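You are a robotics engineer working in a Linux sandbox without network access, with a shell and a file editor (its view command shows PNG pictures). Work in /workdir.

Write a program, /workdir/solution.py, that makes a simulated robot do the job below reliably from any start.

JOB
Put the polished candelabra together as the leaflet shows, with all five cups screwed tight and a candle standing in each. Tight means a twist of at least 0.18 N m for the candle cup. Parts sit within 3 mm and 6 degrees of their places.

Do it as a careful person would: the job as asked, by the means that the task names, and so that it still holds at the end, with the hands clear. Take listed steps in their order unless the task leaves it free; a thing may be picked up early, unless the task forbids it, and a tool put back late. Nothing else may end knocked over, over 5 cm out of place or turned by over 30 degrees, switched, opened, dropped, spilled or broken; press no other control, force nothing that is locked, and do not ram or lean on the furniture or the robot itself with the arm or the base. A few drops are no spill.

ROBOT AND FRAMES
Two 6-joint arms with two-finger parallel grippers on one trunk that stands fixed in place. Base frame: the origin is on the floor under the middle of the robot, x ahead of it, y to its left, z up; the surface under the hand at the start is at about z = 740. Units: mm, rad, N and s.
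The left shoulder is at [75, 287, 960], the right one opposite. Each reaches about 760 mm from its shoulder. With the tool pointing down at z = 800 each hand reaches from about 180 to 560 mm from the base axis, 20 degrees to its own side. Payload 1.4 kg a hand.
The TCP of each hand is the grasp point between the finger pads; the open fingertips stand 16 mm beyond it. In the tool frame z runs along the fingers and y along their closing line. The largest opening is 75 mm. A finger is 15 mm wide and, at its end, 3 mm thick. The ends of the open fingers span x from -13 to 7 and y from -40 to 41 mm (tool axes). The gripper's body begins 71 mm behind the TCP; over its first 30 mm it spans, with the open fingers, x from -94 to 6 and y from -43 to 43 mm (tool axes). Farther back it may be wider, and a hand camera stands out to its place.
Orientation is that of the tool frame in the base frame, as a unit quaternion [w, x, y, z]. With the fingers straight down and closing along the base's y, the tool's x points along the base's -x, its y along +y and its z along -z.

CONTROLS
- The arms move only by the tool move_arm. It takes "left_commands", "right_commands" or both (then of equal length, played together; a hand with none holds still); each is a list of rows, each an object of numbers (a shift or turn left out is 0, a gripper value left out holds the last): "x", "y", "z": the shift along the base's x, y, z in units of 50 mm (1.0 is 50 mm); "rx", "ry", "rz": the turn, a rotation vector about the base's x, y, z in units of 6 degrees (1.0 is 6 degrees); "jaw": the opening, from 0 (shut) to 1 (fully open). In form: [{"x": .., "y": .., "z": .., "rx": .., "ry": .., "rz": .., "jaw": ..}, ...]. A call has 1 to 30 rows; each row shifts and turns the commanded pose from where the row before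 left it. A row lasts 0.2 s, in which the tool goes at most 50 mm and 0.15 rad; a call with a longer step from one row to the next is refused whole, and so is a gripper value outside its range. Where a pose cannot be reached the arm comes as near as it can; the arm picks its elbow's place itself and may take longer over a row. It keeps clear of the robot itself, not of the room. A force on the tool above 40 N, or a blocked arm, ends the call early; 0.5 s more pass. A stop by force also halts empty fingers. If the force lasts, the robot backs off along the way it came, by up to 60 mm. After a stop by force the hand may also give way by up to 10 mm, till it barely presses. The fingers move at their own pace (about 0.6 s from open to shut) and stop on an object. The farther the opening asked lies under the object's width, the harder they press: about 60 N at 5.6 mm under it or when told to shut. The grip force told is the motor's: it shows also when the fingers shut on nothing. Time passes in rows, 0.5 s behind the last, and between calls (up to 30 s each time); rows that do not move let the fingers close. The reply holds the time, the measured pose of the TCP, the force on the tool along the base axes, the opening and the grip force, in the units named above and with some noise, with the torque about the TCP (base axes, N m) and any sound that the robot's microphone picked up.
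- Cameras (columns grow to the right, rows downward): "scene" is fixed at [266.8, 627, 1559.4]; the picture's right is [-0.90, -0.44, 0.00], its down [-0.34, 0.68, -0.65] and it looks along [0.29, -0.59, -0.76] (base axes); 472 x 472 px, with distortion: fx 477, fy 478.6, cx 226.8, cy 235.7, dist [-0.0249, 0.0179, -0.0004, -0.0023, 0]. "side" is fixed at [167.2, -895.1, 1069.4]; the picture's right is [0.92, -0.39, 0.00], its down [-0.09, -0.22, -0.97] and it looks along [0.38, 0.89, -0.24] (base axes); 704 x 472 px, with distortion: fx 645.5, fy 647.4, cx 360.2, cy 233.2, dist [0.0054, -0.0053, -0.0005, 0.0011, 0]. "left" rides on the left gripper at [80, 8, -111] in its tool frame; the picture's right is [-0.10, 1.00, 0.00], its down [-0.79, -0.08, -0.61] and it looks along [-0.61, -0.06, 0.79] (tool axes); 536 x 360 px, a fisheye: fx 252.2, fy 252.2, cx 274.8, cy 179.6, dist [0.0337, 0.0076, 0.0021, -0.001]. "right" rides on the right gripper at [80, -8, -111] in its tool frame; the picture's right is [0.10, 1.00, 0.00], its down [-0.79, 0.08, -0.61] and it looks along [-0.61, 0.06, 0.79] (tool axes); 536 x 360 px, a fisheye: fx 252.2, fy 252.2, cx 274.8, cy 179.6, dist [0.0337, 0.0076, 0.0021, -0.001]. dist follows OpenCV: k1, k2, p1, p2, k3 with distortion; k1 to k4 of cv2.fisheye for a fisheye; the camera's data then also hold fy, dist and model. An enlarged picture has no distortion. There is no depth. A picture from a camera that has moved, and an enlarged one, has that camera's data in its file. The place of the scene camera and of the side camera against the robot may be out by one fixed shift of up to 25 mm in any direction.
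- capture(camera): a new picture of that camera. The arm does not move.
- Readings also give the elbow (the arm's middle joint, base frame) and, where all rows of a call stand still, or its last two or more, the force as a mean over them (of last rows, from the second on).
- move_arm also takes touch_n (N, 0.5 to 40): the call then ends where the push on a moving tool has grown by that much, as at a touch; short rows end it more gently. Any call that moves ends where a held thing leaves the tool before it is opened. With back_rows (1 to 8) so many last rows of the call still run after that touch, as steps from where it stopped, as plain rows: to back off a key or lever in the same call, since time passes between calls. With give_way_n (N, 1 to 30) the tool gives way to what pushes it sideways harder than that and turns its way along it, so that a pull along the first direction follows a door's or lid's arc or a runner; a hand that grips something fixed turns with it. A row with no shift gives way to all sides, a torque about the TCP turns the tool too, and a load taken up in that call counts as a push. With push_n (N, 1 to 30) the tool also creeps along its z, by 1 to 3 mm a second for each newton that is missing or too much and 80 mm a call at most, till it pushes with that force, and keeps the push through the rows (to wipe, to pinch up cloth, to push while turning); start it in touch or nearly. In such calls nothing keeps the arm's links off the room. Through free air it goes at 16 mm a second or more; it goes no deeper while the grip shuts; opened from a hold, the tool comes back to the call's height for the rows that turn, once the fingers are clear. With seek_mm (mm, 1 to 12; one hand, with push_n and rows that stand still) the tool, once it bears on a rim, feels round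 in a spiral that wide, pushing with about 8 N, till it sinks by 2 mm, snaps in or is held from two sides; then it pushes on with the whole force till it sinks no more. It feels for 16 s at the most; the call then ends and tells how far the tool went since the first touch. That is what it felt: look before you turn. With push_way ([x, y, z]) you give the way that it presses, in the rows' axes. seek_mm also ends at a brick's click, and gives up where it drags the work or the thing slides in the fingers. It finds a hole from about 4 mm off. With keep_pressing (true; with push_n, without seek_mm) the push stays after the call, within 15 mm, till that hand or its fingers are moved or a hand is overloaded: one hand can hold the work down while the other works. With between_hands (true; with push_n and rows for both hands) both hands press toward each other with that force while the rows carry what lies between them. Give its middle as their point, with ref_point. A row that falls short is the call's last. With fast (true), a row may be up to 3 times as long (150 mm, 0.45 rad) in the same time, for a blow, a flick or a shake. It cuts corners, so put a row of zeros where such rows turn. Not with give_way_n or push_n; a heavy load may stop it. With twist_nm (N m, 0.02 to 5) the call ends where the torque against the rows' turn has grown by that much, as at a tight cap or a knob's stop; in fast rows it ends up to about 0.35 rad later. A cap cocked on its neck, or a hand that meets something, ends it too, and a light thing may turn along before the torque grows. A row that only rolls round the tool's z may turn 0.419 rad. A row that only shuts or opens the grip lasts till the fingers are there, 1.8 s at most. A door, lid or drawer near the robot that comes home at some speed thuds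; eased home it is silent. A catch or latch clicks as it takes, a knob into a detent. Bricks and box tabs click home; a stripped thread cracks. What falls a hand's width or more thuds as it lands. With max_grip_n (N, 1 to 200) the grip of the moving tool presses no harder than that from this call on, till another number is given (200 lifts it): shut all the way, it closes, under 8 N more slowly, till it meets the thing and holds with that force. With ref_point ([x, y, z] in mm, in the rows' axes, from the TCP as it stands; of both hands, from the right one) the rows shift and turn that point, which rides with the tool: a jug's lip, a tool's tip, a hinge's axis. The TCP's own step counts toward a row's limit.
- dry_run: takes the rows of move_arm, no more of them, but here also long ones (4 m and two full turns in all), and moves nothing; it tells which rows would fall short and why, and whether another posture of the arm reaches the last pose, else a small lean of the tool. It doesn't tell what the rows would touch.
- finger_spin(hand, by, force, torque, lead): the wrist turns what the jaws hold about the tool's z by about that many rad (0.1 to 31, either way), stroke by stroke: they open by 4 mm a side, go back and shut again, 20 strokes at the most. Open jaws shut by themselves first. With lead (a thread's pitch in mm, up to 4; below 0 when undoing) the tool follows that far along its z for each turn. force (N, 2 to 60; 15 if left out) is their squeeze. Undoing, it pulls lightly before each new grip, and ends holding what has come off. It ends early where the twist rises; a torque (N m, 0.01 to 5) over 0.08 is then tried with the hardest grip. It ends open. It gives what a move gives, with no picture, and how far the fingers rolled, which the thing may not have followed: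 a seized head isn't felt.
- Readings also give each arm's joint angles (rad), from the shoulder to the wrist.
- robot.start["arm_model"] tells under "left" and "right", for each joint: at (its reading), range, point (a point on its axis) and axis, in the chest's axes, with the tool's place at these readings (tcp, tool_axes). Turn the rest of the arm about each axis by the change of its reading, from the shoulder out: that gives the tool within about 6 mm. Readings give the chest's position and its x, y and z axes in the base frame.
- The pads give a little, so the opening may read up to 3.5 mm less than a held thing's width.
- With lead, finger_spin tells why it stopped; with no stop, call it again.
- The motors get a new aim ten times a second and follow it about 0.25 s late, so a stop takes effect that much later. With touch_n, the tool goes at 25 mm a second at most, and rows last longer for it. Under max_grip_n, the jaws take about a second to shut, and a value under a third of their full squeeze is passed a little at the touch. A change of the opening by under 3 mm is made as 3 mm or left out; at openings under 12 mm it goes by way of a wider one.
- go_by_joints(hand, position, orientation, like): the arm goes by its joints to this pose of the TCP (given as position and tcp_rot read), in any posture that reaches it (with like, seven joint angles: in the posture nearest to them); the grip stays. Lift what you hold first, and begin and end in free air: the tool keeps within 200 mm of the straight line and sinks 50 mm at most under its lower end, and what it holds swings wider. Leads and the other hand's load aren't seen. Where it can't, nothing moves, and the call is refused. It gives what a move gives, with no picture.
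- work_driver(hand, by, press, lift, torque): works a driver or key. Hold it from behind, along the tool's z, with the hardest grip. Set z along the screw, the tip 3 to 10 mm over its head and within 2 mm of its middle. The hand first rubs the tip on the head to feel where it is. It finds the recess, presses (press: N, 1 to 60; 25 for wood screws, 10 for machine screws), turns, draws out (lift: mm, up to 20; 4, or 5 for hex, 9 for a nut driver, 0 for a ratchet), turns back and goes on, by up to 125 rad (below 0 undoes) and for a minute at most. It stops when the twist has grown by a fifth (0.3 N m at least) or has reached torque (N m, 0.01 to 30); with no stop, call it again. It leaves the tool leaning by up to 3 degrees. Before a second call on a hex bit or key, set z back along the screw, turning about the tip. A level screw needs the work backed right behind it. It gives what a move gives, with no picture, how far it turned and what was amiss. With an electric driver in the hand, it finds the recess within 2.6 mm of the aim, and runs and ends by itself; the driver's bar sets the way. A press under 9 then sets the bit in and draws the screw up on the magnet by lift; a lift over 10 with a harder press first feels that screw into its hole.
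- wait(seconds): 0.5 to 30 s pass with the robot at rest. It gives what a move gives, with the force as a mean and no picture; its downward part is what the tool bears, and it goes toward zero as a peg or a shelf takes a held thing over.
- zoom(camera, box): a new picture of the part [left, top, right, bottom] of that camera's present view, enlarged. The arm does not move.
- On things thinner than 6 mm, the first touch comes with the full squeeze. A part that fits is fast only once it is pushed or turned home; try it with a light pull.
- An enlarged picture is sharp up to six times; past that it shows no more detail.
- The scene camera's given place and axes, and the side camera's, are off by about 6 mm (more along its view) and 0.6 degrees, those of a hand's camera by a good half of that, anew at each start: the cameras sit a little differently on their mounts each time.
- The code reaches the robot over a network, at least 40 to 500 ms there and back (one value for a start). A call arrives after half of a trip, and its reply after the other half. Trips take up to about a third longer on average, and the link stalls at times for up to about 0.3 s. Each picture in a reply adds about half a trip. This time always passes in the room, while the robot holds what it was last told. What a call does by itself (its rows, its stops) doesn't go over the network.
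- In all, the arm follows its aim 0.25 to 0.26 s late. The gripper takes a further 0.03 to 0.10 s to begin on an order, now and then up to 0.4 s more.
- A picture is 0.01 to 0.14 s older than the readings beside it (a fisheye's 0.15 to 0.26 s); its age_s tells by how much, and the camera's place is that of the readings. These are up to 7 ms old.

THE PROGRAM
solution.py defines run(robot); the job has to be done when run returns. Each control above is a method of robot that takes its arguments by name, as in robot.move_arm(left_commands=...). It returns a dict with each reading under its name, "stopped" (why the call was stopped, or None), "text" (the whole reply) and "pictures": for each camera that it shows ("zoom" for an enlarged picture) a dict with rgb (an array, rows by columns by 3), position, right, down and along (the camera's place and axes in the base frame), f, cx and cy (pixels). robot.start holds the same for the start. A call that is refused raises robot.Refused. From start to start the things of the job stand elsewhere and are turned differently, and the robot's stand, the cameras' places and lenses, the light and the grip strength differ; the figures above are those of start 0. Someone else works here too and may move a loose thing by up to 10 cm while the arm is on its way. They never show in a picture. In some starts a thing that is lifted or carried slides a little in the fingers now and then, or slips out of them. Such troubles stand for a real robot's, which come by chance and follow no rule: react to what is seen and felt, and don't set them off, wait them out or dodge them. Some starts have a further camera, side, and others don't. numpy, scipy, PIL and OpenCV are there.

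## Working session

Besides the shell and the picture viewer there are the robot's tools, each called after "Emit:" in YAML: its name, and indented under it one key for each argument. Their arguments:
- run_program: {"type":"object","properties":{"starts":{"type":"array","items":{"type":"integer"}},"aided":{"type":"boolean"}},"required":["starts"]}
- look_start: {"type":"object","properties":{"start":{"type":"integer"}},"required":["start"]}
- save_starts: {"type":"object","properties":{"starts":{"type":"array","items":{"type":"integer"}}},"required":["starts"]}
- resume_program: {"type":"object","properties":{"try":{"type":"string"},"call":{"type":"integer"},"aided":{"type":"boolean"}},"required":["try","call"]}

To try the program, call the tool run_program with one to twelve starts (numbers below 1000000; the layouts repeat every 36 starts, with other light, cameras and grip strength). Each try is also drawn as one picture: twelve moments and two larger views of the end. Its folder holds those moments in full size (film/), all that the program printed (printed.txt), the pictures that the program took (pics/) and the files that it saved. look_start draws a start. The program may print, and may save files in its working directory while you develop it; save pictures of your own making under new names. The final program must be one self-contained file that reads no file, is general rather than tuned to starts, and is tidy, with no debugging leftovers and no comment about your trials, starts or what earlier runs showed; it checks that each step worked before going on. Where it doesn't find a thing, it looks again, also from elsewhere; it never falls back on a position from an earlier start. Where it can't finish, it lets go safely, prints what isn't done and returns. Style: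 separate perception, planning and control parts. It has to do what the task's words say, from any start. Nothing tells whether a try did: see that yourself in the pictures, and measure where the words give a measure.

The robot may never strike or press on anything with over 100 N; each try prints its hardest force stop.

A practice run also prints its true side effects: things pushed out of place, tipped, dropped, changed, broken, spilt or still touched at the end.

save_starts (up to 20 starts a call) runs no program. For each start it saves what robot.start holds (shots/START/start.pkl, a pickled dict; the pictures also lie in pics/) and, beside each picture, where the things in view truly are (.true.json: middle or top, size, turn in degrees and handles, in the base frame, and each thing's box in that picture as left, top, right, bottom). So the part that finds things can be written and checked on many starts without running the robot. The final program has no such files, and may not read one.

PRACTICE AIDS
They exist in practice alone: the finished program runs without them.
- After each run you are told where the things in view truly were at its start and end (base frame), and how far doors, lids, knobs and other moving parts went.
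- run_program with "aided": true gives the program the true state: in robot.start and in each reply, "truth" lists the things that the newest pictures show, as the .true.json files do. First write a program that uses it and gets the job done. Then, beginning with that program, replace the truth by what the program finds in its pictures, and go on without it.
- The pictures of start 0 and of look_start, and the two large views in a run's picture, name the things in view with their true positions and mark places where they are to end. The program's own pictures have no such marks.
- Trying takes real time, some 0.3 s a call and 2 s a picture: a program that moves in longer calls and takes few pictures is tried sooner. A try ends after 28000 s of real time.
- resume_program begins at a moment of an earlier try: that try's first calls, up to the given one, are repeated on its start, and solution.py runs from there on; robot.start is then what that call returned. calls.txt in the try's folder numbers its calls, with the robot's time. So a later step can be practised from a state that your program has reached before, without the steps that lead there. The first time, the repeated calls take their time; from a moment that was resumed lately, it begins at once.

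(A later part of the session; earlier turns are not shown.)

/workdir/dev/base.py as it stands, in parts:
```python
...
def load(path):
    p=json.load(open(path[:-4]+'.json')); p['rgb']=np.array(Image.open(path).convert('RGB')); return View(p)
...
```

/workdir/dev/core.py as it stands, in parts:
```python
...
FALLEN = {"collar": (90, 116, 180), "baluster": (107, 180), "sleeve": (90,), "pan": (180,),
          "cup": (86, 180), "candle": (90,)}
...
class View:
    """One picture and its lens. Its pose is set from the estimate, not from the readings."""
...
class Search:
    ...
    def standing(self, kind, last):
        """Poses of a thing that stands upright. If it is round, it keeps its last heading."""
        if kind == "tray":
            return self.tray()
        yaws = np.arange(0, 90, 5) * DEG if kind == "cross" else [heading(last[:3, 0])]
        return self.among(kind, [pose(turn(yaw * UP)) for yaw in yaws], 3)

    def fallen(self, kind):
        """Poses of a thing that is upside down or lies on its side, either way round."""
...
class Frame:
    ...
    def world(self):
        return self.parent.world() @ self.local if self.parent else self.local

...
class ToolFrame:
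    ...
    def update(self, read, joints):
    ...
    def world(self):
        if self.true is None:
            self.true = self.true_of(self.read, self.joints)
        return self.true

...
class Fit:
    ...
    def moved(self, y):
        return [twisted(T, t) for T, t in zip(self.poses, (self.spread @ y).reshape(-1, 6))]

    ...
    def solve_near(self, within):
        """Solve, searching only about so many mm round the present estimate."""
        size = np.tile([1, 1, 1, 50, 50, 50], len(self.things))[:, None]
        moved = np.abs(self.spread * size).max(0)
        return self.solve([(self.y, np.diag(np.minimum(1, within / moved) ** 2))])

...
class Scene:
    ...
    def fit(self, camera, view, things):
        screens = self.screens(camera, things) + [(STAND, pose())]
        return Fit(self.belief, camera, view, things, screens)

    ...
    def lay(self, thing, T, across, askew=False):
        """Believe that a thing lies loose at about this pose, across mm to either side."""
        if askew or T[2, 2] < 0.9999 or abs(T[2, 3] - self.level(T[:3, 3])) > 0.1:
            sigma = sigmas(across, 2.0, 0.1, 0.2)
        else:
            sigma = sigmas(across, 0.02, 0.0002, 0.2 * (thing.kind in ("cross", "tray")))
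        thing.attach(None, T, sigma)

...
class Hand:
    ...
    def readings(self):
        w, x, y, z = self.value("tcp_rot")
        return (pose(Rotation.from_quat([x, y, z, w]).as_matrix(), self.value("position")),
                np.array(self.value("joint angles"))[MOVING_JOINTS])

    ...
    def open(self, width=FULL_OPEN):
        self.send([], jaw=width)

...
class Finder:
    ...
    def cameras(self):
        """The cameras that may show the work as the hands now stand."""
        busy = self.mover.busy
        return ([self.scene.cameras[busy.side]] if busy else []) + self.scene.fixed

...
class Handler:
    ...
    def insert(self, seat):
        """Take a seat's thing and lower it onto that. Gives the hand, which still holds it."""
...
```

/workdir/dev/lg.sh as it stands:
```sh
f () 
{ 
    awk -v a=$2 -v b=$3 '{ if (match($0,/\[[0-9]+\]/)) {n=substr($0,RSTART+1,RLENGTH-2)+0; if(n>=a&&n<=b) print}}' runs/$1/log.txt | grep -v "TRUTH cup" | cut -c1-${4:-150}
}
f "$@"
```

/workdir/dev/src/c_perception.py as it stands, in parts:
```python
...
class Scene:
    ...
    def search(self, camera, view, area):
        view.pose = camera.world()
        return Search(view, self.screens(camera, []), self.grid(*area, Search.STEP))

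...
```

Emit:
run_program:
  starts: [18,19,20,21,22,23,24,25]

```text
start 18: the program ran to its end; ended at 1987 s after 983 calls; force stops 0; side effects: none; picture: runs/028_start18/film.png
truly, at the start (base frame, mm): candelabra foot middle [560.0, 42.0, 816.0], turned -68.0 degrees; brass collar middle [307.0, 47.0, 750.0], turned -121.0 degrees; brass baluster middle [362.0, 215.0, 761.0], turned -72.0 degrees; brass sleeve middle [296.0, 187.0, 757.0], turned -86.0 degrees; brass arm cross middle [570.0, 307.0, 765.0], turned -40.0 degrees; drip pan middle [449.0, -131.0, 762.0], turned -108.0 degrees; red candle middle [521.0, -154.0, 793.0], turned -108.0 degrees; drip pan middle [429.0, -193.0, 762.0], turned -108.0 degrees; red candle middle [501.0, -216.0, 793.0], turned -108.0 degrees; drip pan middle [409.0, -255.0, 762.0], turned -108.0 degrees; red candle middle [480.0, -278.0, 793.0], turned -108.0 degrees; drip pan middle [389.0, -316.0, 762.0], turned -108.0 degrees; red candle middle [460.0, -340.0, 793.0], turned -108.0 degrees; drip pan middle [369.0, -378.0, 762.0], turned -108.0 degrees; red candle middle [440.0, -401.0, 793.0], turned -108.0 degrees; candle cup middle [378.0, -108.0, 768.0], turned -108.0 degrees
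truly, at the end (base frame, mm): candelabra foot middle [270.0, -35.0, 816.0], turned -100.0 degrees; brass collar middle [270.0, -35.0, 772.0], turned -120.0 degrees; brass baluster middle [270.0, -35.0, 803.0], turned -48.0 degrees; brass sleeve middle [270.0, -35.0, 863.0], turned -106.0 degrees; brass arm cross middle [271.0, -35.0, 830.0], turned -136.0 degrees; drip pan middle [271.0, -34.0, 884.0], turned -130.0 degrees; red candle middle [332.0, 25.0, 902.0], turned -77.0 degrees; drip pan middle [332.0, 25.0, 846.0], turned -78.0 degrees; red candle middle [211.0, 26.0, 902.0], turned -54.0 degrees; drip pan middle [211.0, 25.0, 846.0], turned -83.0 degrees; red candle middle [330.0, -96.0, 902.0], turned -74.0 degrees; drip pan middle [330.0, -97.0, 846.0], turned 1.0 degrees; red candle middle [210.0, -95.0, 902.0], turned -50.0 degrees; drip pan middle [210.0, -94.0, 846.0], turned -153.0 degrees; red candle middle [270.0, -34.0, 940.0], turned -42.0 degrees; candle cup middle [331.0, 24.0, 863.0], turned -121.0 degrees
done

start 19: the program ran to its end; ended at 1731 s after 821 calls; force stops 0; side effects: none; picture: runs/028_start19/film.png
truly, at the start (base frame, mm): candelabra foot middle [491.0, 52.0, 816.0], turned -99.0 degrees; brass collar middle [375.0, 195.0, 750.0], turned -60.0 degrees; brass baluster middle [292.0, 119.0, 761.0], turned -78.0 degrees; brass sleeve middle [410.0, 255.0, 757.0], turned -91.0 degrees; brass arm cross middle [589.0, 296.0, 765.0], turned -54.0 degrees; drip pan middle [451.0, -86.0, 762.0], turned -85.0 degrees; red candle middle [526.0, -79.0, 793.0], turned -85.0 degrees; drip pan middle [458.0, -151.0, 762.0], turned -85.0 degrees; red candle middle [532.0, -143.0, 793.0], turned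 -85.0 degrees; drip pan middle [464.0, -215.0, 762.0], turned -85.0 degrees; red candle middle [538.0, -208.0, 793.0], turned -85.0 degrees; drip pan middle [470.0, -280.0, 762.0], turned -85.0 degrees; red candle middle [545.0, -273.0, 793.0], turned -85.0 degrees; drip pan middle [476.0, -345.0, 762.0], turned -85.0 degrees; red candle middle [551.0, -338.0, 793.0], turned -85.0 degrees; candle cup middle [377.0, -93.0, 768.0], turned -85.0 degrees
truly, at the end (base frame, mm): candelabra foot middle [277.0, 10.0, 816.0], turned -124.0 degrees; brass collar middle [278.0, 10.0, 772.0], turned -27.0 degrees; brass baluster middle [277.0, 10.0, 803.0], turned -44.0 degrees; brass sleeve middle [277.0, 10.0, 863.0], turned -140.0 degrees; brass arm cross middle [278.0, 10.0, 830.0], turned -139.0 degrees; drip pan middle [278.0, 10.0, 884.0], turned -132.0 degrees; red candle middle [341.0, 66.0, 902.0], turned -58.0 degrees; drip pan middle [341.0, 66.0, 846.0], turned -135.0 degrees; red candle middle [222.0, 74.0, 902.0], turned -36.0 degrees; drip pan middle [221.0, 74.0, 846.0], turned 58.0 degrees; red candle middle [333.0, -54.0, 902.0], turned -53.0 degrees; drip pan middle [334.0, -54.0, 846.0], turned 2.0 degrees; red candle middle [213.0, -46.0, 902.0], turned -28.0 degrees; drip pan middle [214.0, -45.0, 846.0], turned -24.0 degrees; red candle middle [278.0, 10.0, 940.0], turned -25.0 degrees; candle cup middle [342.0, 66.0, 863.0], turned -88.0 degrees
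done

start 20: the program ran to its end; ended at 1811 s after 831 calls; force stops 0; side effects: none; picture: runs/028_start20/film.png
truly, at the start (base frame, mm): candelabra foot middle [490.0, 44.0, 816.0], turned -86.0 degrees; brass collar middle [336.0, 96.0, 750.0], turned -95.0 degrees; brass baluster middle [382.0, 252.0, 761.0], turned -70.0 degrees; brass sleeve middle [417.0, 188.0, 757.0], turned -91.0 degrees; brass arm cross middle [580.0, 282.0, 765.0], turned -61.0 degrees; drip pan middle [484.0, -92.0, 762.0], turned -76.0 degrees; red candle middle [557.0, -74.0, 793.0], turned -76.0 degrees; drip pan middle [500.0, -155.0, 762.0], turned -76.0 degrees; red candle middle [573.0, -137.0, 793.0], turned -76.0 degrees; drip pan middle [516.0, -218.0, 762.0], turned -76.0 degrees; red candle middle [589.0, -200.0, 793.0], turned -76.0 degrees; drip pan middle [532.0, -281.0, 762.0], turned -76.0 degrees; red candle middle [604.0, -263.0, 793.0], turned -76.0 degrees; drip pan middle [548.0, -344.0, 762.0], turned -76.0 degrees; red candle middle [620.0, -326.0, 793.0], turned -76.0 degrees; candle cup middle [412.0, -110.0, 768.0], turned -76.0 degrees
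truly, at the end (base frame, mm): candelabra foot middle [285.0, -6.0, 816.0], turned -111.0 degrees; brass collar middle [285.0, -6.0, 772.0], turned 176.0 degrees; brass baluster middle [285.0, -6.0, 803.0], turned 123.0 degrees; brass sleeve middle [285.0, -6.0, 863.0], turned -122.0 degrees; brass arm cross middle [285.0, -6.0, 830.0], turned -136.0 degrees; drip pan middle [285.0, -6.0, 884.0], turned -121.0 degrees; red candle middle [347.0, 53.0, 902.0], turned -50.0 degrees; drip pan middle [347.0, 53.0, 846.0], turned -134.0 degrees; red candle middle [226.0, 55.0, 902.0], turned -29.0 degrees; drip pan middle [227.0, 55.0, 846.0], turned -11.0 degrees; red candle middle [344.0, -68.0, 902.0], turned -45.0 degrees; drip pan middle [344.0, -67.0, 846.0], turned 9.0 degrees; red candle middle [224.0, -65.0, 902.0], turned -25.0 degrees; drip pan middle [224.0, -65.0, 846.0], turned 1.0 degrees; red candle middle [285.0, -6.0, 940.0], turned -24.0 degrees; candle cup middle [285.0, -6.0, 901.0], turned -47.0 degrees
done

start 21: the program ran to its end; ended at 1698 s after 839 calls; force stops 0; side effects: none; picture: runs/028_start21/film.png
truly, at the start (base frame, mm): candelabra foot middle [482.0, 53.0, 816.0], turned -90.0 degrees; brass collar middle [369.0, 56.0, 750.0], turned -125.0 degrees; brass baluster middle [351.0, 154.0, 761.0], turned -97.0 degrees; brass sleeve middle [384.0, 227.0, 757.0], turned -67.0 degrees; brass arm cross middle [567.0, 295.0, 765.0], turned -48.0 degrees; drip pan middle [455.0, -85.0, 762.0], turned -101.0 degrees; red candle middle [528.0, -99.0, 793.0], turned -101.0 degrees; drip pan middle [443.0, -149.0, 762.0], turned -101.0 degrees; red candle middle [516.0, -163.0, 793.0], turned -101.0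 degrees; drip pan middle [431.0, -213.0, 762.0], turned -101.0 degrees; red candle middle [504.0, -226.0, 793.0], turned -101.0 degrees; drip pan middle [419.0, -277.0, 762.0], turned -101.0 degrees; red candle middle [492.0, -290.0, 793.0], turned -101.0 degrees; drip pan middle [407.0, -340.0, 762.0], turned -101.0 degrees; red candle middle [480.0, -354.0, 793.0], turned -101.0 degrees; candle cup middle [381.0, -71.0, 768.0], turned -101.0 degrees
truly, at the end (base frame, mm): candelabra foot middle [283.0, 32.0, 816.0], turned -112.0 degrees; brass collar middle [283.0, 32.0, 772.0], turned -107.0 degrees; brass baluster middle [283.0, 31.0, 803.0], turned -64.0 degrees; brass sleeve middle [283.0, 32.0, 863.0], turned -106.0 degrees; brass arm cross middle [283.0, 31.0, 830.0], turned -136.0 degrees; drip pan middle [283.0, 32.0, 884.0], turned -94.0 degrees; red candle middle [345.0, 91.0, 902.0], turned -70.0 degrees; drip pan middle [344.0, 89.0, 846.0], turned -129.0 degrees; red candle middle [224.0, 93.0, 902.0], turned -49.0 degrees; drip pan middle [225.0, 92.0, 846.0], turned 64.0 degrees; red candle middle [342.0, -30.0, 902.0], turned -65.0 degrees; drip pan middle [343.0, -30.0, 846.0], turned -2.0 degrees; red candle middle [222.0, -27.0, 902.0], turned -41.0 degrees; drip pan middle [221.0, -27.0, 846.0], turned -155.0 degrees; red candle middle [283.0, 31.0, 940.0], turned -35.0 degrees; candle cup middle [345.0, 90.0, 863.0], turned -71.0 degrees
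done

start 22: the program ran to its end; ended at 1462 s after 714 calls; force stops 0; side effects: none; picture: runs/028_start22/film.png
truly, at the start (base frame, mm): candelabra foot middle [509.0, 45.0, 816.0], turned -90.0 degrees; brass collar middle [416.0, 192.0, 750.0], turned -93.0 degrees; brass baluster middle [406.0, 258.0, 761.0], turned -90.0 degrees; brass sleeve middle [413.0, 320.0, 757.0], turned -99.0 degrees; brass arm cross middle [581.0, 286.0, 765.0], turned -49.0 degrees; drip pan middle [566.0, -92.0, 762.0], turned -103.0 degrees; red candle middle [639.0, -108.0, 793.0], turned -103.0 degrees; drip pan middle [552.0, -155.0, 762.0], turned -103.0 degrees; red candle middle [625.0, -172.0, 793.0], turned -103.0 degrees; drip pan middle [538.0, -218.0, 762.0], turned -103.0 degrees; red candle middle [611.0, -235.0, 793.0], turned -103.0 degrees; drip pan middle [523.0, -282.0, 762.0], turned -103.0 degrees; red candle middle [596.0, -298.0, 793.0], turned -103.0 degrees; drip pan middle [509.0, -345.0, 762.0], turned -103.0 degrees; red candle middle [582.0, -362.0, 793.0], turned -103.0 degrees; candle cup middle [493.0, -75.0, 768.0], turned -103.0 degrees
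truly, at the end (base frame, mm): candelabra foot middle [292.0, 1.0, 816.0], turned -119.0 degrees; brass collar middle [292.0, 0.0, 772.0], turned -30.0 degrees; brass baluster middle [292.0, 1.0, 803.0], turned -175.0 degrees; brass sleeve middle [292.0, 1.0, 863.0], turned -167.0 degrees; brass arm cross middle [292.0, 1.0, 830.0], turned -137.0 degrees; drip pan middle [292.0, 1.0, 884.0], turned -124.0 degrees; red candle middle [640.0, -108.0, 793.0], turned -103.0 degrees; drip pan middle [354.0, 58.0, 846.0], turned -129.0 degrees; red candle middle [625.0, -172.0, 793.0], turned -103.0 degrees; drip pan middle [235.0, 62.0, 846.0], turned -50.0 degrees; red candle middle [611.0, -235.0, 793.0], turned -103.0 degrees; drip pan middle [350.0, -62.0, 846.0], turned 3.0 degrees; red candle middle [596.0, -298.0, 793.0], turned -103.0 degrees; drip pan middle [231.0, -56.0, 846.0], turned -134.0 degrees; red candle middle [582.0, -362.0, 793.0], turned -103.0 degrees; candle cup middle [292.0, 1.0, 901.0], turned -99.0 degrees
GAVE UP at cup 5 of 5: the cup is nowhere to be seen

start 23: the program ran to its end; ended at 1454 s after 784 calls; force stops 0; side effects: none; picture: runs/028_start23/film.png
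truly, at the start (base frame, mm): candelabra foot middle [524.0, 63.0, 816.0], turned -89.0 degrees; brass collar middle [421.0, 54.0, 750.0], turned -65.0 degrees; brass baluster middle [391.0, 252.0, 761.0], turned -119.0 degrees; brass sleeve middle [353.0, 341.0, 757.0], turned -92.0 degrees; brass arm cross middle [587.0, 294.0, 765.0], turned -49.0 degrees; drip pan middle [550.0, -135.0, 762.0], turned -91.0 degrees; red candle middle [625.0, -136.0, 793.0], turned -91.0 degrees; drip pan middle [549.0, -200.0, 762.0], turned -91.0 degrees; red candle middle [624.0, -201.0, 793.0], turned -91.0 degrees; drip pan middle [548.0, -265.0, 762.0], turned -91.0 degrees; red candle middle [623.0, -266.0, 793.0], turned -91.0 degrees; drip pan middle [548.0, -330.0, 762.0], turned -91.0 degrees; red candle middle [623.0, -331.0, 793.0], turned -91.0 degrees; drip pan middle [547.0, -395.0, 762.0], turned -91.0 degrees; red candle middle [622.0, -396.0, 793.0], turned -91.0 degrees; candle cup middle [475.0, -134.0, 768.0], turned -91.0 degrees
truly, at the end (base frame, mm): candelabra foot middle [287.0, 3.0, 816.0], turned -115.0 degrees; brass collar middle [288.0, 3.0, 772.0], turned 67.0 degrees; brass baluster middle [287.0, 3.0, 803.0], turned -74.0 degrees; brass sleeve middle [287.0, 3.0, 863.0], turned 147.0 degrees; brass arm cross middle [287.0, 2.0, 830.0], turned -136.0 degrees; drip pan middle [287.0, 3.0, 884.0], turned -127.0 degrees; red candle middle [348.0, 62.0, 902.0], turned -56.0 degrees; drip pan middle [348.0, 61.0, 846.0], turned -1.0 degrees; red candle middle [228.0, 64.0, 902.0], turned -45.0 degrees; drip pan middle [228.0, 64.0, 846.0], turned -11.0 degrees; red candle middle [347.0, -58.0, 902.0], turned -52.0 degrees; drip pan middle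 [347.0, -58.0, 846.0], turned 3.0 degrees; red candle middle [226.0, -57.0, 902.0], turned -32.0 degrees; drip pan middle [227.0, -56.0, 846.0], turned 4.0 degrees; red candle middle [288.0, 3.0, 940.0], turned -28.0 degrees; candle cup middle [287.0, 3.0, 901.0], turned -88.0 degrees
done

start 24: the program ran to its end; ended at 1477 s after 785 calls; force stops 0; side effects: none; picture: runs/028_start24/film.png
truly, at the start (base frame, mm): candelabra foot middle [503.0, 52.0, 816.0], turned -79.0 degrees; brass collar middle [373.0, 83.0, 750.0], turned -113.0 degrees; brass baluster middle [318.0, 174.0, 761.0], turned -101.0 degrees; brass sleeve middle [421.0, 296.0, 757.0], turned -80.0 degrees; brass arm cross middle [585.0, 262.0, 765.0], turned -63.0 degrees; drip pan middle [455.0, -97.0, 762.0], turned -106.0 degrees; red candle middle [527.0, -117.0, 793.0], turned -106.0 degrees; drip pan middle [437.0, -159.0, 762.0], turned -106.0 degrees; red candle middle [509.0, -179.0, 793.0], turned -106.0 degrees; drip pan middle [420.0, -222.0, 762.0], turned -106.0 degrees; red candle middle [492.0, -242.0, 793.0], turned -106.0 degrees; drip pan middle [402.0, -285.0, 762.0], turned -106.0 degrees; red candle middle [475.0, -305.0, 793.0], turned -106.0 degrees; drip pan middle [385.0, -347.0, 762.0], turned -106.0 degrees; red candle middle [457.0, -367.0, 793.0], turned -106.0 degrees; candle cup middle [382.0, -77.0, 768.0], turned -106.0 degrees
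truly, at the end (base frame, mm): candelabra foot middle [276.0, 27.0, 816.0], turned -112.0 degrees; brass collar middle [276.0, 27.0, 772.0], turned 160.0 degrees; brass baluster middle [276.0, 27.0, 803.0], turned -39.0 degrees; brass sleeve middle [276.0, 27.0, 863.0], turned -131.0 degrees; brass arm cross middle [276.0, 27.0, 830.0], turned -46.0 degrees; drip pan middle [276.0, 27.0, 884.0], turned -118.0 degrees; red candle middle [337.0, 85.0, 902.0], turned -64.0 degrees; drip pan middle [337.0, 85.0, 846.0], turned -133.0 degrees; red candle middle [217.0, 88.0, 902.0], turned -54.0 degrees; drip pan middle [216.0, 88.0, 846.0], turned -71.0 degrees; red candle middle [334.0, -34.0, 902.0], turned -69.0 degrees; drip pan middle [334.0, -34.0, 846.0], turned -116.0 degrees; red candle middle [215.0, -32.0, 902.0], turned -46.0 degrees; drip pan middle [215.0, -32.0, 846.0], turned -121.0 degrees; red candle middle [276.0, 27.0, 940.0], turned -40.0 degrees; candle cup middle [276.0, 27.0, 901.0], turned -119.0 degrees
done

start 25: the program ran to its end; ended at 1717 s after 846 calls; force stops 0; side effects: none; picture: runs/028_start25/film.png
truly, at the start (base frame, mm): candelabra foot middle [550.0, 42.0, 816.0], turned -97.0 degrees; brass collar middle [433.0, 119.0, 750.0], turned -105.0 degrees; brass baluster middle [352.0, 147.0, 761.0], turned -120.0 degrees; brass sleeve middle [386.0, 219.0, 757.0], turned -113.0 degrees; brass arm cross middle [567.0, 293.0, 765.0], turned -43.0 degrees; drip pan middle [466.0, -122.0, 762.0], turned -110.0 degrees; red candle middle [536.0, -148.0, 793.0], turned -110.0 degrees; drip pan middle [444.0, -183.0, 762.0], turned -110.0 degrees; red candle middle [514.0, -209.0, 793.0], turned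 -110.0 degrees; drip pan middle [421.0, -244.0, 762.0], turned -110.0 degrees; red candle middle [491.0, -270.0, 793.0], turned -110.0 degrees; drip pan middle [399.0, -305.0, 762.0], turned -110.0 degrees; red candle middle [469.0, -331.0, 793.0], turned -110.0 degrees; drip pan middle [376.0, -366.0, 762.0], turned -110.0 degrees; red candle middle [446.0, -392.0, 793.0], turned -110.0 degrees; candle cup middle [396.0, -96.0, 768.0], turned -110.0 degrees
truly, at the end (base frame, mm): candelabra foot middle [289.0, 13.0, 816.0], turned -128.0 degrees; brass collar middle [289.0, 13.0, 772.0], turned -4.0 degrees; brass baluster middle [289.0, 13.0, 803.0], turned 146.0 degrees; brass sleeve middle [289.0, 13.0, 863.0], turned -152.0 degrees; brass arm cross middle [289.0, 13.0, 830.0], turned -136.0 degrees; drip pan middle [289.0, 13.0, 884.0], turned -132.0 degrees; red candle middle [350.0, 72.0, 902.0], turned -66.0 degrees; drip pan middle [350.0, 72.0, 846.0], turned -126.0 degrees; red candle middle [230.0, 74.0, 902.0], turned -56.0 degrees; drip pan middle [230.0, 74.0, 846.0], turned -73.0 degrees; red candle middle [348.0, -48.0, 902.0], turned -72.0 degrees; drip pan middle [347.0, -48.0, 846.0], turned 11.0 degrees; red candle middle [228.0, -46.0, 902.0], turned -49.0 degrees; drip pan middle [228.0, -45.0, 846.0], turned -123.0 degrees; red candle middle [288.0, 13.0, 940.0], turned -43.0 degrees; candle cup middle [289.0, 13.0, 901.0], turned -61.0 degrees
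done
```

```bash
cd /workdir; for s in 18 19 20 21 22 23 24 25; do echo == $s; grep -h "TROUBLE\|RESCUE\|END\|ASIDE\|heard" runs/028_start$s/log.txt | cut -c1-120 | head -14; done; n=$(grep -n "STEP cup 5" runs/028_start22/log.txt | cut -d: -f1); tail -n +$n runs/028_start22/log.txt | cut -c1-220 | head -50
```

```text
== 18
  [107] TROUBLE Trouble('the baluster has slipped out of the fingers')
  [144] RESCUE cup [ 386.22 -109.17  749.52] [ 0. -0.  1.]
  [187] TROUBLE Trouble('the cross does not go down')
  [218] TROUBLE Trouble('the cross does not go down')
  [266] TROUBLE Trouble('the sleeve does not go down')
  [274] TROUBLE Trouble('the place of the sleeve does not show')
  [343] TROUBLE Trouble('the pan has slipped out of the fingers')
  [378] TROUBLE Trouble('the pan is not between the fingers')
  [635] TROUBLE Trouble('the cup is not where it was')
  [649] RESCUE cup [ 379.93 -175.43  762.36] [ 0.92 -0.38  0.09]
  [651] TROUBLE Trouble('the cup is not where it was')
END done real 3596 cpu 178 {'zoom': (363, 465), 'move_arm': (605, 2875), 'capture': (15, 18)}
== 19
  [108] RESCUE cup [375.84 -90.64 749.79] [0. 0. 1.]
  [150] TROUBLE Trouble('the cross does not go down')
END done real 3232 cpu 151 {'zoom': (287, 362), 'move_arm': (526, 2651), 'capture': (8, 9)}
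== 20
  [149] TROUBLE Trouble('the cross does not go down')
  [193] TROUBLE Trouble('the sleeve does not go down')
  [479] TROUBLE Trouble('the cup has slipped out of the fingers')
END done real 3306 cpu 152 {'zoom': (292, 404), 'move_arm': (530, 2676), 'capture': (9, 13)}
== 21
  [103] TROUBLE Trouble('the collar does not go down')
  [146] RESCUE cup [371.52 -72.21 748.9 ] [-0.  0.  1.]
END done real 3245 cpu 150 {'zoom': (288, 334), 'move_arm': (543, 2692), 'capture': (8, 8)}
== 22
  [49] TROUBLE Trouble('the foot is not where it was')
   [242] move_arm: heard: thud
  [243] TROUBLE Trouble('the pan has slipped out of the fingers')
   [590] move_arm: heard: thud
  [591] TROUBLE Trouble('the cup has slipped out of the fingers')
  [711] TROUBLE Hopeless('the cup is nowhere to be seen')
END GAVE UP at cup 5 of 5: the cup is nowhere to be seen real 2747 cpu 139 {'zoom': (291, 391), 'move_arm': (399, 2123),
== 23
  [399] TROUBLE Trouble('the cup is not where it was')
END done real 3005 cpu 148 {'zoom': (274, 276), 'move_arm': (501, 2510), 'capture': (9, 9)}
== 24
  [116] RESCUE cup [390.66 -77.13 749.14] [-0.  0.  1.]
  [501] TROUBLE Trouble('the cup is not where it was')
END done real 2920 cpu 156 {'zoom': (279, 299), 'move_arm': (497, 2399), 'capture': (9, 10)}
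== 25
  [94] TROUBLE Trouble('the collar does not go down')
  [110] TROUBLE Trouble('the collar does not go down')
  [202] TROUBLE Trouble('the cross does not go down')
  [311] TROUBLE Trouble('the pan has slipped out of the fingers')
END done real 3310 cpu 152 {'zoom': (303, 358), 'move_arm': (534, 2732), 'capture': (9, 11)}
STEP cup 5 of 5
   [583] right cup f=1469 score 0.73 n=525 chi=0.7 d=[-0.1  0.4  0.2] [ 0.1  0.1 -0. ]
   [585] right cup f=1321 score 0.85 n=515 chi=0.7 d=[-0.  -0.1 -0.2] [-0.1  0.   0. ]
  [587] gripped cup z 749.9 [ 3.29  0.   30.88]
   [589] right cup f=1281 score 0.83 n=366 chi=0.9 d=[-0.2  0.1  0.2] [ 0.3 -0.3 -0. ]
  [589] took cup right pitch 15/15 w 26.8 in hand [ 3.4   0.03 30.66] axis [ 0. -0.  1.]
   [590] STOPPED: stopped in row 15 (right hand): the held thing left the tool
   [590] move_arm: heard: thud
  [591] TROUBLE Trouble('the cup has slipped out of the fingers')
== checkpoint trouble3 after call 591 clock 1306.3
  [593] FIND cup [ 277.78 -120.9   740.  ]
   [595] identify cup by right: False [([278.0, -121.0, 740.0], 1)] [0.02, 0.02] -> 
   [601] identify cup by scene: False [([278.0, -121.0, 740.0], 1), ([454.0, -214.0, 763.0], 0), ([420.0, -202.0, 763.0], 0), ([454.0, -232.0, 763.0], 0), ([420.0, -220.0, 763.0], 0)] [0.02, 0.03, 0.47, 0.47, 0.15, 0.15,
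   [603] identify cup by side: False [([278.0, -121.0, 740.0], 1)] [0.11, 0.44] -> 
   [606] identify cup by right: False [([278.0, -121.0, 740.0], 1)] [0.02, 0.02] -> 
   [609] identify cup by right: False [([278.0, -121.0, 740.0], 1)] [0.02, 0.03] -> 
   [616] identify cup by right: False [([278.0, -121.0, 740.0], 1), ([284.0, -256.0, 740.0], 1), ([290.0, -274.0, 753.0], 0), ([284.0, -238.0, 753.0], 0), ([287.0, -256.0, 776.0], -1)] [0.02, 0.02, 0.15, 0.16, 0.14, 0.14
   [623] identify cup by scene: False [([278.0, -121.0, 740.0], 1), ([454.0, -214.0, 763.0], 0), ([420.0, -202.0, 763.0], 0), ([454.0, -232.0, 763.0], 0), ([420.0, -220.0, 763.0], 0)] [0.08, 0.09, 0.47, 0.47, 0.11, 0.11,
   [625] identify cup by side: False [([278.0, -121.0, 740.0], 1)] [0.12, 0.27] -> 
   [627] identify cup by scene: False [([278.0, -121.0, 740.0], 1)] [0.07, 0.09] -> 
   [629] identify cup by side: False [([278.0, -121.0, 740.0], 1)] [0.14, 0.26] -> 
   [636] identify cup by scene: False [([278.0, -121.0, 740.0], 1), ([435.0, -329.0, 750.0], 1), ([454.0, -211.0, 763.0], 0), ([420.0, -198.0, 763.0], 0), ([448.0, -259.0, 763.0], 0), ([414.0, -246.0, 763.0], 0)] [0.07, 
   [639] identify cup by side: False [([278.0, -121.0, 740.0], 1), ([435.0, -329.0, 750.0], 1)] [0.13, 0.3, 0.42, 0.04] -> 
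   [645] identify cup by side: False [([663.0, -58.0, 753.0], 0), ([651.0, -92.0, 753.0], 0), ([480.0, -16.0, 753.0], 0), ([468.0, -50.0, 753.0], 0)] [0.19, 0.19, 0.13, 0.13, 0.14, 0.14, 0.14, 0.14] -> 
   [647] identify cup by scene: False [([435.0, -329.0, 750.0], 1)] [0.04, 0.09] -> 
   [649] identify cup by side: False [([435.0, -329.0, 750.0], 1)] [0.39, 0.03] -> 
   [652] identify cup by scene: False [([435.0, -329.0, 750.0], 1)] [0.05, 0.09] -> 
   [658] identify cup by side: False [([435.0, -329.0, 750.0], 1), ([227.0, -550.0, 753.0], 0), ([191.0, -550.0, 753.0], 0), ([228.0, -544.0, 753.0], 0), ([256.0, -568.0, 753.0], 0)] [0.1, 0.04, 0.42, 0.42, 0.17, 0.17, 0
   [662] identify cup by scene: False [([435.0, -329.0, 750.0], 1)] [0.04, 0.09] -> 
   [666] identify cup by side: False [([435.0, -329.0, 750.0], 1), ([606.0, -537.0, 753.0], 0), ([588.0, -569.0, 753.0], 0)] [0.5, 0.21, 0.26, 0.26, 0.19, 0.19] -> 
   [673] identify cup by right: False [([278.0, -121.0, 740.0], 1)] [0.02, 0.02] -> 
   [681] identify cup by right: False [([278.0, -121.0, 740.0], 1), ([435.0, -329.0, 750.0], 1), ([284.0, -268.0, 740.0], 1), ([290.0, -291.0, 753.0], 0), ([290.0, -256.0, 753.0], 0), ([290.0, -268.0, 776.0], -1)] [0.02,
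   [685] identify cup by right: False [([435.0, -329.0, 750.0], 1)] [] -> 
   [696] identify cup by right: False [([435.0, -329.0, 750.0], 1), ([440.0, -376.0, 763.0], 0), ([434.0, -340.0, 763.0], 0), ([293.0, -568.0, 753.0], 0), ([329.0, -574.0, 753.0], 0)] [0.02, 0.02, 0.07, 0.07, 0.13, 0.13,
   [706] identify cup by right: False [([435.0, -329.0, 750.0], 1), ([636.0, -568.0, 753.0], 0), ([672.0, -574.0, 753.0], 0), ([582.0, -565.0, 753.0], 0), ([618.0, -571.0, 753.0], 0)] [0.2, 0.2, 0.13, 0.13, 0.13, 0.13, 0
  [711] TROUBLE Hopeless('the cup is nowhere to be seen')
== checkpoint trouble4 after call 711 clock 1453.7
END GAVE UP at cup 5 of 5: the cup is nowhere to be seen real 2747 cpu 139 {'zoom': (291, 391), 'move_arm': (399, 2123), 'capture': (24, 33)}
```

View /workdir/runs/028_start22/film.png

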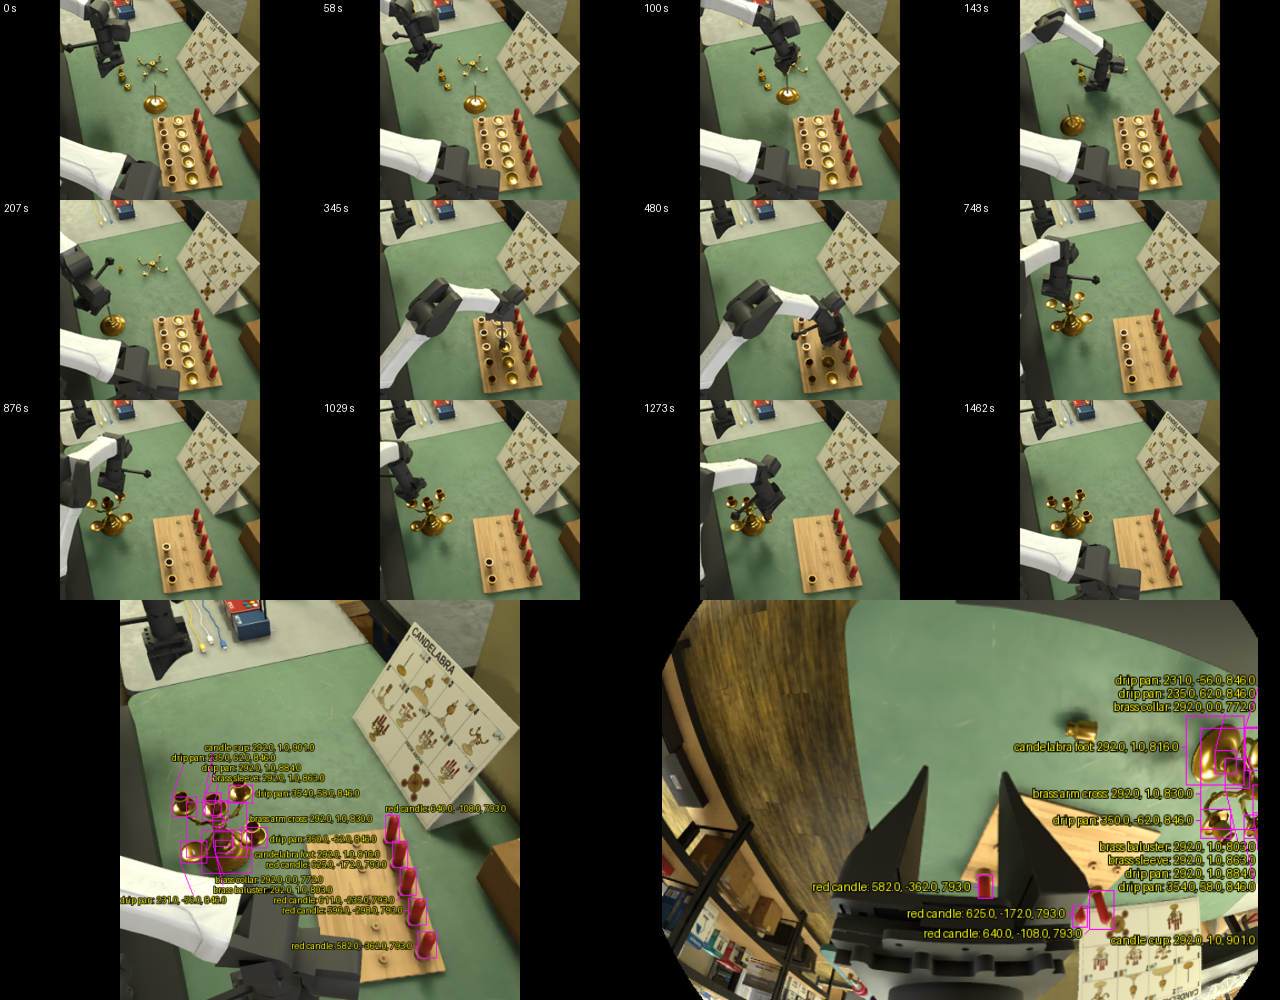

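```bash
cd /workdir && ls runs/028_start22/ov | awk -F_ '$1==616 || $1==681' | tr '\n' ' '; python3 - <<'E'
import glob,cv2,numpy as np
fs=[f for f in sorted(glob.glob('/workdir/runs/028_start22/ov/*')) if int(f.split('/')[-1][:4]) in (616,681)]
fs=fs[2:10:2]+fs[14:22:2]
ims=[cv2.resize(cv2.imread(f),(300,300)) for f in fs[:8]]
while len(ims)%4: ims.append(np.zeros((300,300,3),np.uint8))
cv2.imwrite('/tmp/ov.png',np.vstack([np.hstack(ims[i:i+4]) for i in range(0,len(ims),4)])); print([f.split('/')[-1] for f in fs])
E
sed -n '590,616p' runs/028_start22/calls.txt | tr '\n' ';'; sed -n '674,682p' runs/028_start22/calls.txt | tr '\n' ';'
```

```text
0616_0255_id_0.02.jpg 0616_0256_id_0.02.jpg 0616_0257_id_0.15.jpg 0616_0258_id_0.16.jpg 0616_0259_id_0.14.jpg 0616_0260_id_0.14.jpg 0616_0261_id_0.16.jpg 0616_0262_id_0.16.jpg 0616_0263_id_0.23.jpg 0616_0264_id_0.23.jpg 0681_0331_id_0.02.jpg 0681_0332_id_0.03.jpg 0681_0333_id_0.05.jpg 0681_0334_id_0.05.jpg 0681_0335_id_0.14.jpg 0681_0336_id_0.17.jpg 0681_0337_id_0.33.jpg 0681_0338_id_0.33.jpg 0681_0339_id_0.29.jpg 0681_0340_id_0.29.jpg 0681_0341_id_0.17.jpg 0681_0342_id_0.17.jpg ['0616_0257_id_0.15.jpg', '0616_0259_id_0.14.jpg', '0616_0261_id_0.16.jpg', '0616_0263_id_0.23.jpg', '0681_0335_id_0.14.jpg', '0681_0337_id_0.33.jpg', '0681_0339_id_0.29.jpg', '0681_0341_id_0.17.jpg']
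590 1305.1 s move_arm;591 1306.3 s move_arm;592 1308.0 s move_arm;593 1309.5 s move_arm;594 1309.8 s capture;595 1311.1 s zoom;596 1311.8 s zoom;597 1312.8 s zoom;598 1313.4 s zoom;599 1314.0 s zoom;600 1314.6 s zoom;601 1315.2 s zoom;602 1315.9 s zoom;603 1316.9 s zoom;604 1319.5 s move_arm;605 1319.9 s capture;606 1321.1 s zoom;607 1325.0 s move_arm;608 1325.5 s capture;609 1326.4 s zoom;610 1332.0 s move_arm;611 1332.4 s capture;612 1333.5 s zoom;613 1334.1 s zoom;614 1334.7 s zoom;615 1335.3 s zoom;616 1335.9 s zoom;674 1389.7 s move_arm;675 1390.1 s capture;676 1391.3 s zoom;677 1391.8 s zoom;678 1392.5 s zoom;679 1393.1 s zoom;680 1393.8 s zoom;681 1394.3 s zoom;682 1398.5 s move_arm;
```

View /tmp/ov.png

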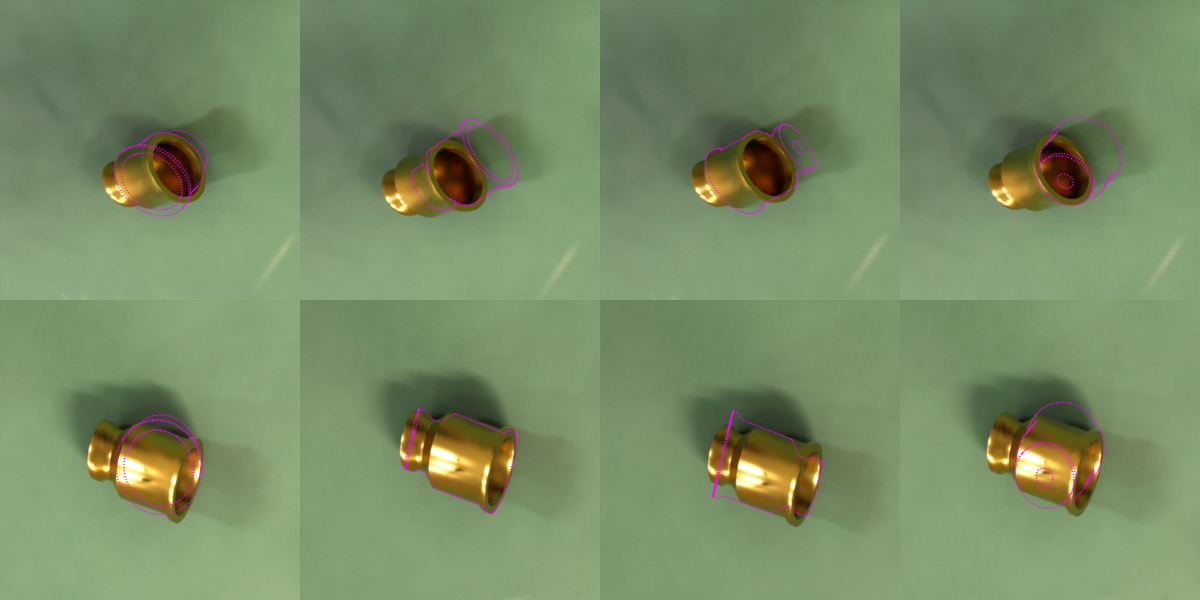

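```bash
cd /workdir && python3 - <<'E'
import glob,re,collections
d=collections.defaultdict(list)
for f in sorted(glob.glob('runs/02*_start*/log.txt')):
    for l in open(f):
        m=re.search(r'TRUTH (\w+) tilted \[(.*?)\] (\d+)',l)
        if m: d[m[1]].append((int(m[3]),int(float(m[2].split(',')[2]))))
for k,v in d.items(): print(k,sorted(collections.Counter(v).items()))
import numpy as np
d=collections.defaultdict(list)
for f in sorted(glob.glob('runs/02*_start*/log.txt')):
    for l in open(f):
        m=re.search(r'FOUND (\w+) \[(.*?)\] \[(.*?)\]',l)
        if m: d[m[1]].append(int(round(np.degrees(np.arccos(np.clip(float(m[3].split()[2]),-1,1))))))
for k,v in d.items(): print('found',k,sorted(collections.Counter(v).items()))
E
cat dev/drops.py | head -60; bash dev/lg.sh 028_start18 630 672 200 | head -24
```

```text
baluster [((78, 761), 1), ((108, 17), 1), ((108, 757), 10), ((108, 758), 1)]
cup [((75, 755), 2), ((90, 754), 2), ((90, 764), 2), ((180, 758), 1)]
candle [((90, 750), 1), ((90, 751), 5), ((92, 774), 1)]
sleeve [((90, 751), 7), ((180, 757), 2), ((180, 863), 1)]
collar [((115, 755), 4), ((180, 750), 2)]
pan [((18, 758), 1), ((19, 759), 1)]
found cup [(0, 14), (73, 2), (76, 1), (85, 1), (90, 7), (100, 4), (101, 3), (180, 2)]
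found pan [(0, 19), (11, 2), (18, 1), (20, 1), (166, 1), (172, 5)]
found candle [(0, 13), (90, 3), (92, 8), (93, 1), (94, 1)]
found sleeve [(0, 7), (90, 5), (91, 2)]
found foot [(0, 13)]
found baluster [(0, 4), (91, 1), (107, 2), (108, 1), (109, 3), (110, 2)]
found collar [(0, 5), (115, 3), (180, 10)]
found cross [(0, 3)]
"dev: drop things on purpose to try the search and the rescue"
from devjob import *
def start_no(): return int(os.getcwd().split('start')[-1])
def seat_for(job,kind):
    h={'collar':22,'baluster':42,'sleeve':106,'pan':140,'cup':143,'candle':157}[kind]
    return Seat(kind,job.foot,h*UP,max(ROD_TOP-h,12))
def drop(job,kind,height,lean,rng,share):
    H,M=job.handler,job.mover
    print(f'STEP drop {kind} {height} {lean} {share}')
    seat=seat_for(job,kind)
    cands=[t for t in job.loose_things() if t.kind==kind and not getattr(t,'used',0)]
    thing=min(cands,key=lambda t:np.linalg.norm(t.at()-job.foot.at())); thing.used=1; start=thing.at()
    hand,yaw=job.attempt(H.take,thing,seat)
    at=start+share*(job.foot.at()-start); at[2]=job.scene.level(at)+height
    ob=Obstacles(job.scene,thing)
    for up in range(0,120,5):
        goal=hand.carrying(at+up*UP,UP,hand.yaw()); goal=turned_about(goal,at+up*UP,goal[:3,1]*lean*DEG)
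        if ob.around(hand,goal,60)>6 and reach(hand,[goal])>0.03: break
    M.travel(hand,goal); P('DROPPING from',thing.at())
    hand.open(hand.value('width')+14); job.scene.link.call('wait',seconds=1.5)
    try: M.check_hold(hand)
    except Trouble: M.back_off()
    job.attempt(H.take,thing,seat)
    P('RECOVERED',kind)
    job.attempt(lambda:[H.put_aside(h) for h in H.hands if h.held]); job.attempt(job.finder.recover)
def scenario(plan):
    def after(job):
        rng=np.random.default_rng(start_no())
        for k,(kind,height,lean,share) in enumerate(plan):
            try: drop(job,kind,height,lean,rng,share)
            except Trouble as e:
                P('FAILED',kind,e)
                for t in list(job.scene.things):
                    if t.lost: job.scene.things.remove(t)
                job.let_go()
            checkpoint(job,job.scene.link,f'drop{k}')
    return after
  [631] TIGHTEN True idle 0.04 h -0.1 turn 16 [-0.07, 0.17, 0.28, 0.33, 0.44, 0.55] side [ 0.63 -0.75]
   [633] right foot+11 f=887 score 0.76 n=902 chi=2.1 d=[ 0.6 -0.   0.3] [-0.1  0.1  0. ]
  [633] confirmed cup [-0.08  0.06  0.3 ] cross yaw -45 foot [279.52 -35.4 ]
   [635] right MISS cup f=1379 score 0.03 n=378 chi=4.7 d=[16.5 16.8  0.2] [-0.   0.1 -0. ]
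  [635] TROUBLE Trouble('the cup is not where it was')
   [638] right tray+8 f=242 score 0.68 n=912 chi=1.6 d=[ 0.2 -0.3 -0.4] [ 0.  -0.   0.1]
  [638] FIND cup [ 345.68 -232.77  749.63]
   [645] identify cup by right: False [([346.0, -233.0, 750.0], 1), ([406.0, -179.0, 750.0], 1), ([381.0, -98.0, 763.0], 0), ([346.0, -104.0, 763.0], 0), ([423.0, -182.0, 763.0], 0), ([388.0, -176.0, 
   [649] scene cup f=3551 score 0.59 n=85 chi=0.9 d=[-1.8 -2.9 -0.2] [-1.3 -1.6  8.3]
   [649] identify cup by scene: True [([346.0, -233.0, 750.0], 1), ([412.0, -191.0, 763.0], 0), ([381.0, -173.0, 763.0], 0)] [0.07, 0.07, 0.43, 0.43, 0.59, 0.59, 0.59, 0.52] -> (array([ 379.93, -175.4
  [649] FOUND cup [ 379.93 -175.43  762.36] [ 0.92 -0.38  0.09] 
  [649] RESCUE cup [ 379.93 -175.43  762.36] [ 0.92 -0.38  0.09]
   [651] right MISS cup f=1027 score 0.25 n=350 chi=3.1 d=[14.1  2.2  1. ] [-0.4  1.   2.8]
  [651] TROUBLE Trouble('the cup is not where it was')
  [653] FIND cup [ 379.93 -175.43  762.36]
   [659] right cup f=1245 score 0.76 n=517 chi=0.7 d=[ 0.5  0.5 -0.2] [-0.1  0.1  0. ]
   [659] identify cup by right: True [([380.0, -175.0, 762.0], 0), ([407.0, -178.0, 750.0], 1), ([393.0, -172.0, 763.0], 0), ([427.0, -185.0, 763.0], 0), ([419.0, -178.0, 786.0], -1)] [0.12, 0.12, 0.7
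  [659] FOUND cup [ 407.41 -177.97  750.  ] [0. 0. 1.] 
   [661] right cup f=1390 score 0.73 n=523 chi=1.3 d=[0.  0.4 0.5] [0.1 0.1 0. ]
   [664] right cup f=1238 score 0.77 n=515 chi=2.6 d=[ 0.2 -1.  -0.5] [-0.   0.1 -0. ]
  [668] gripped cup z 750.0 [ 3.44  0.   30.72]
   [670] right cup f=1200 score 0.76 n=377 chi=0.3 d=[0.2 0.  0. ] [ 0.1  0.1 -0. ]
  [670] took cup right pitch 15/15 w 27.3 in hand [ 3.28 -0.02 30.71] axis [0. 0. 1.]
   [672] right cup f=1241 score 0.81 n=377 chi=0.2 d=[ 0. -0.  0.] [ 0. -0.  0.]
```

```bash
cd /workdir && ls runs/028_start22/pics | sed -n '560,570p' | tr '\n' ' '; ls runs/028_start22/pics | grep -E "^(611|612|613|675|678)" ; cat runs/028_start22/pics/$(ls runs/028_start22/pics | grep json | tail -3 | head -1) | head -c 700; echo; grep "^   \[645\]" runs/028_start18/log.txt | cut -c200-520; ls dev
```

```text
715_zoom.png 716_zoom.json 716_zoom.png 717_zoom.json 717_zoom.png 718_zoom.json 718_zoom.png 719_zoom.json 719_zoom.png 720_zoom.json 720_zoom.png 678_zoom.json
678_zoom.png
{"position": [387.1, -407.9, 1011.7], "right": [0.1924, 0.9812, -0.0095], "down": [0.5977, -0.1095, 0.7942], "along": [0.7783, -0.1585, -0.6076], "f": 1379.4, "cx": 749.5, "cy": 522.2, "age_s": 0.257}
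 763.0], 0)] [0.04, 0.04, 0.83, 0.83, 0.14, 0.14, 0.18, 0.18, 0.28, 0.28, 0.24, 0.24] -> 
__pycache__
ba.pkl
base.py
breakaway.py
build.py
calls.py
core.py
devjob.py
drops.py
harness.py
lg.sh
ov.py
prof0.py
servo.py
slips.py
src
src_ctx6_backup
src_v1
sum.py
vis.py
```

```bash
cd /workdir && cat > dev/replay.py <<'E'
"dev: look at a run's stored pictures offline, with the belief of a checkpoint"
import sys,glob,pickle,json,time; sys.path.insert(0,'/workdir/dev')
from core import *
import core
from PIL import Image
np.set_printoptions(precision=2,suppress=True,linewidth=200)
class Replay:
    def __init__(s,run,ck):
        s.dir=f'/workdir/runs/{run}'; s.job,s.n=pickle.load(open(f'{s.dir}/ck_{ck}.pkl','rb')); s.calls=pickle.load(open(f'{s.dir}/calls.pkl','rb'))
        files=[f for f in sorted(glob.glob(s.dir+'/pics/*.png'),key=lambda f:int(f.split('/')[-1].split('_')[0])) if not f.split('/')[-1].startswith('000_')]
        shots=[c[0] for c in s.calls if c[1] in('zoom','capture')]
        assert len(files)==len(shots),(len(files),len(shots))
        s.files=dict(zip(shots,files)); s.by={c[0]:c for c in s.calls}
    def to(s,n):
        link=s.job.scene.link
        for k in range(s.n+1,n+1):
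            r=s.by[k][3]
            if 'left_position' in r:
                link.reading=r
                for h in link.hands: h.frame.update(*h.readings())
        s.n=n
    def view(s,n):
        f=s.files[n]; p=json.load(open(f[:-3]+'json')); p['rgb']=np.array(Image.open(f).convert('RGB'))
        cam=s.job.scene.cameras[s.by[n][2]['camera']]
        if s.by[n][1]=='capture' and 'dist' not in p: p.update(dist=cam.lens.dist,model=cam.lens.model,fy=cam.lens.focal[1])
        return cam,View(p)
E
cat > /tmp/t2.py <<'E'
from replay import *
for tilts in [(86,180),(75,90,180)]:
    core.FALLEN['cup']=tilts
    R=Replay('028_start22','trouble3'); sc=R.job.scene; th=[t for t in sc.things if t.lost][0]; last=th.world()
    for n,z,mid in((611,613,(305,-121)),(675,679,(305,-235))):
        R.to(n); cam,v=R.view(n); mid=np.array(mid); area=(mid-135,mid+135); t0=time.time()
        s=sc.search(cam,v,area); c=s.standing('cup',last)+s.fallen('cup'); t1=time.time()-t0
        _,zv=R.view(z); best=max(w for w,_ in c)
        print(tilts,n,'t %.1f'%t1)
        for w,T in c:
            if w>0.7*best:
                out=[]
                for askew in(False,True):
                    sc.lay(th,T,8,askew); f=sc.fit(cam,zv,[th]).solve_near(2.5); out.append('%.2f'%f.score); M=f.moved(f.y)[0]
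                print('   %.2f'%w,T[:3,3],T[:3,2],out,M[:3,3],M[:3,2])
E
cd dev && timeout 300 python3 /tmp/t2.py 2>&1 || PYTHONPATH=/workdir/dev timeout 300 python3 /tmp/t2.py 2>&1 | head -40
```

```text
Traceback (most recent call last):
  File "/tmp/t2.py", line 1, in <module>
    from replay import *
ModuleNotFoundError: No module named 'replay'
Traceback (most recent call last):
  File "/tmp/t2.py", line 1, in <module>
    from replay import *
  File "/workdir/dev/replay.py", line 3, in <module>
    from core import *
  File "/workdir/dev/core.py", line 9, in <module>
    import cv2
ModuleNotFoundError: No module named 'cv2'
```

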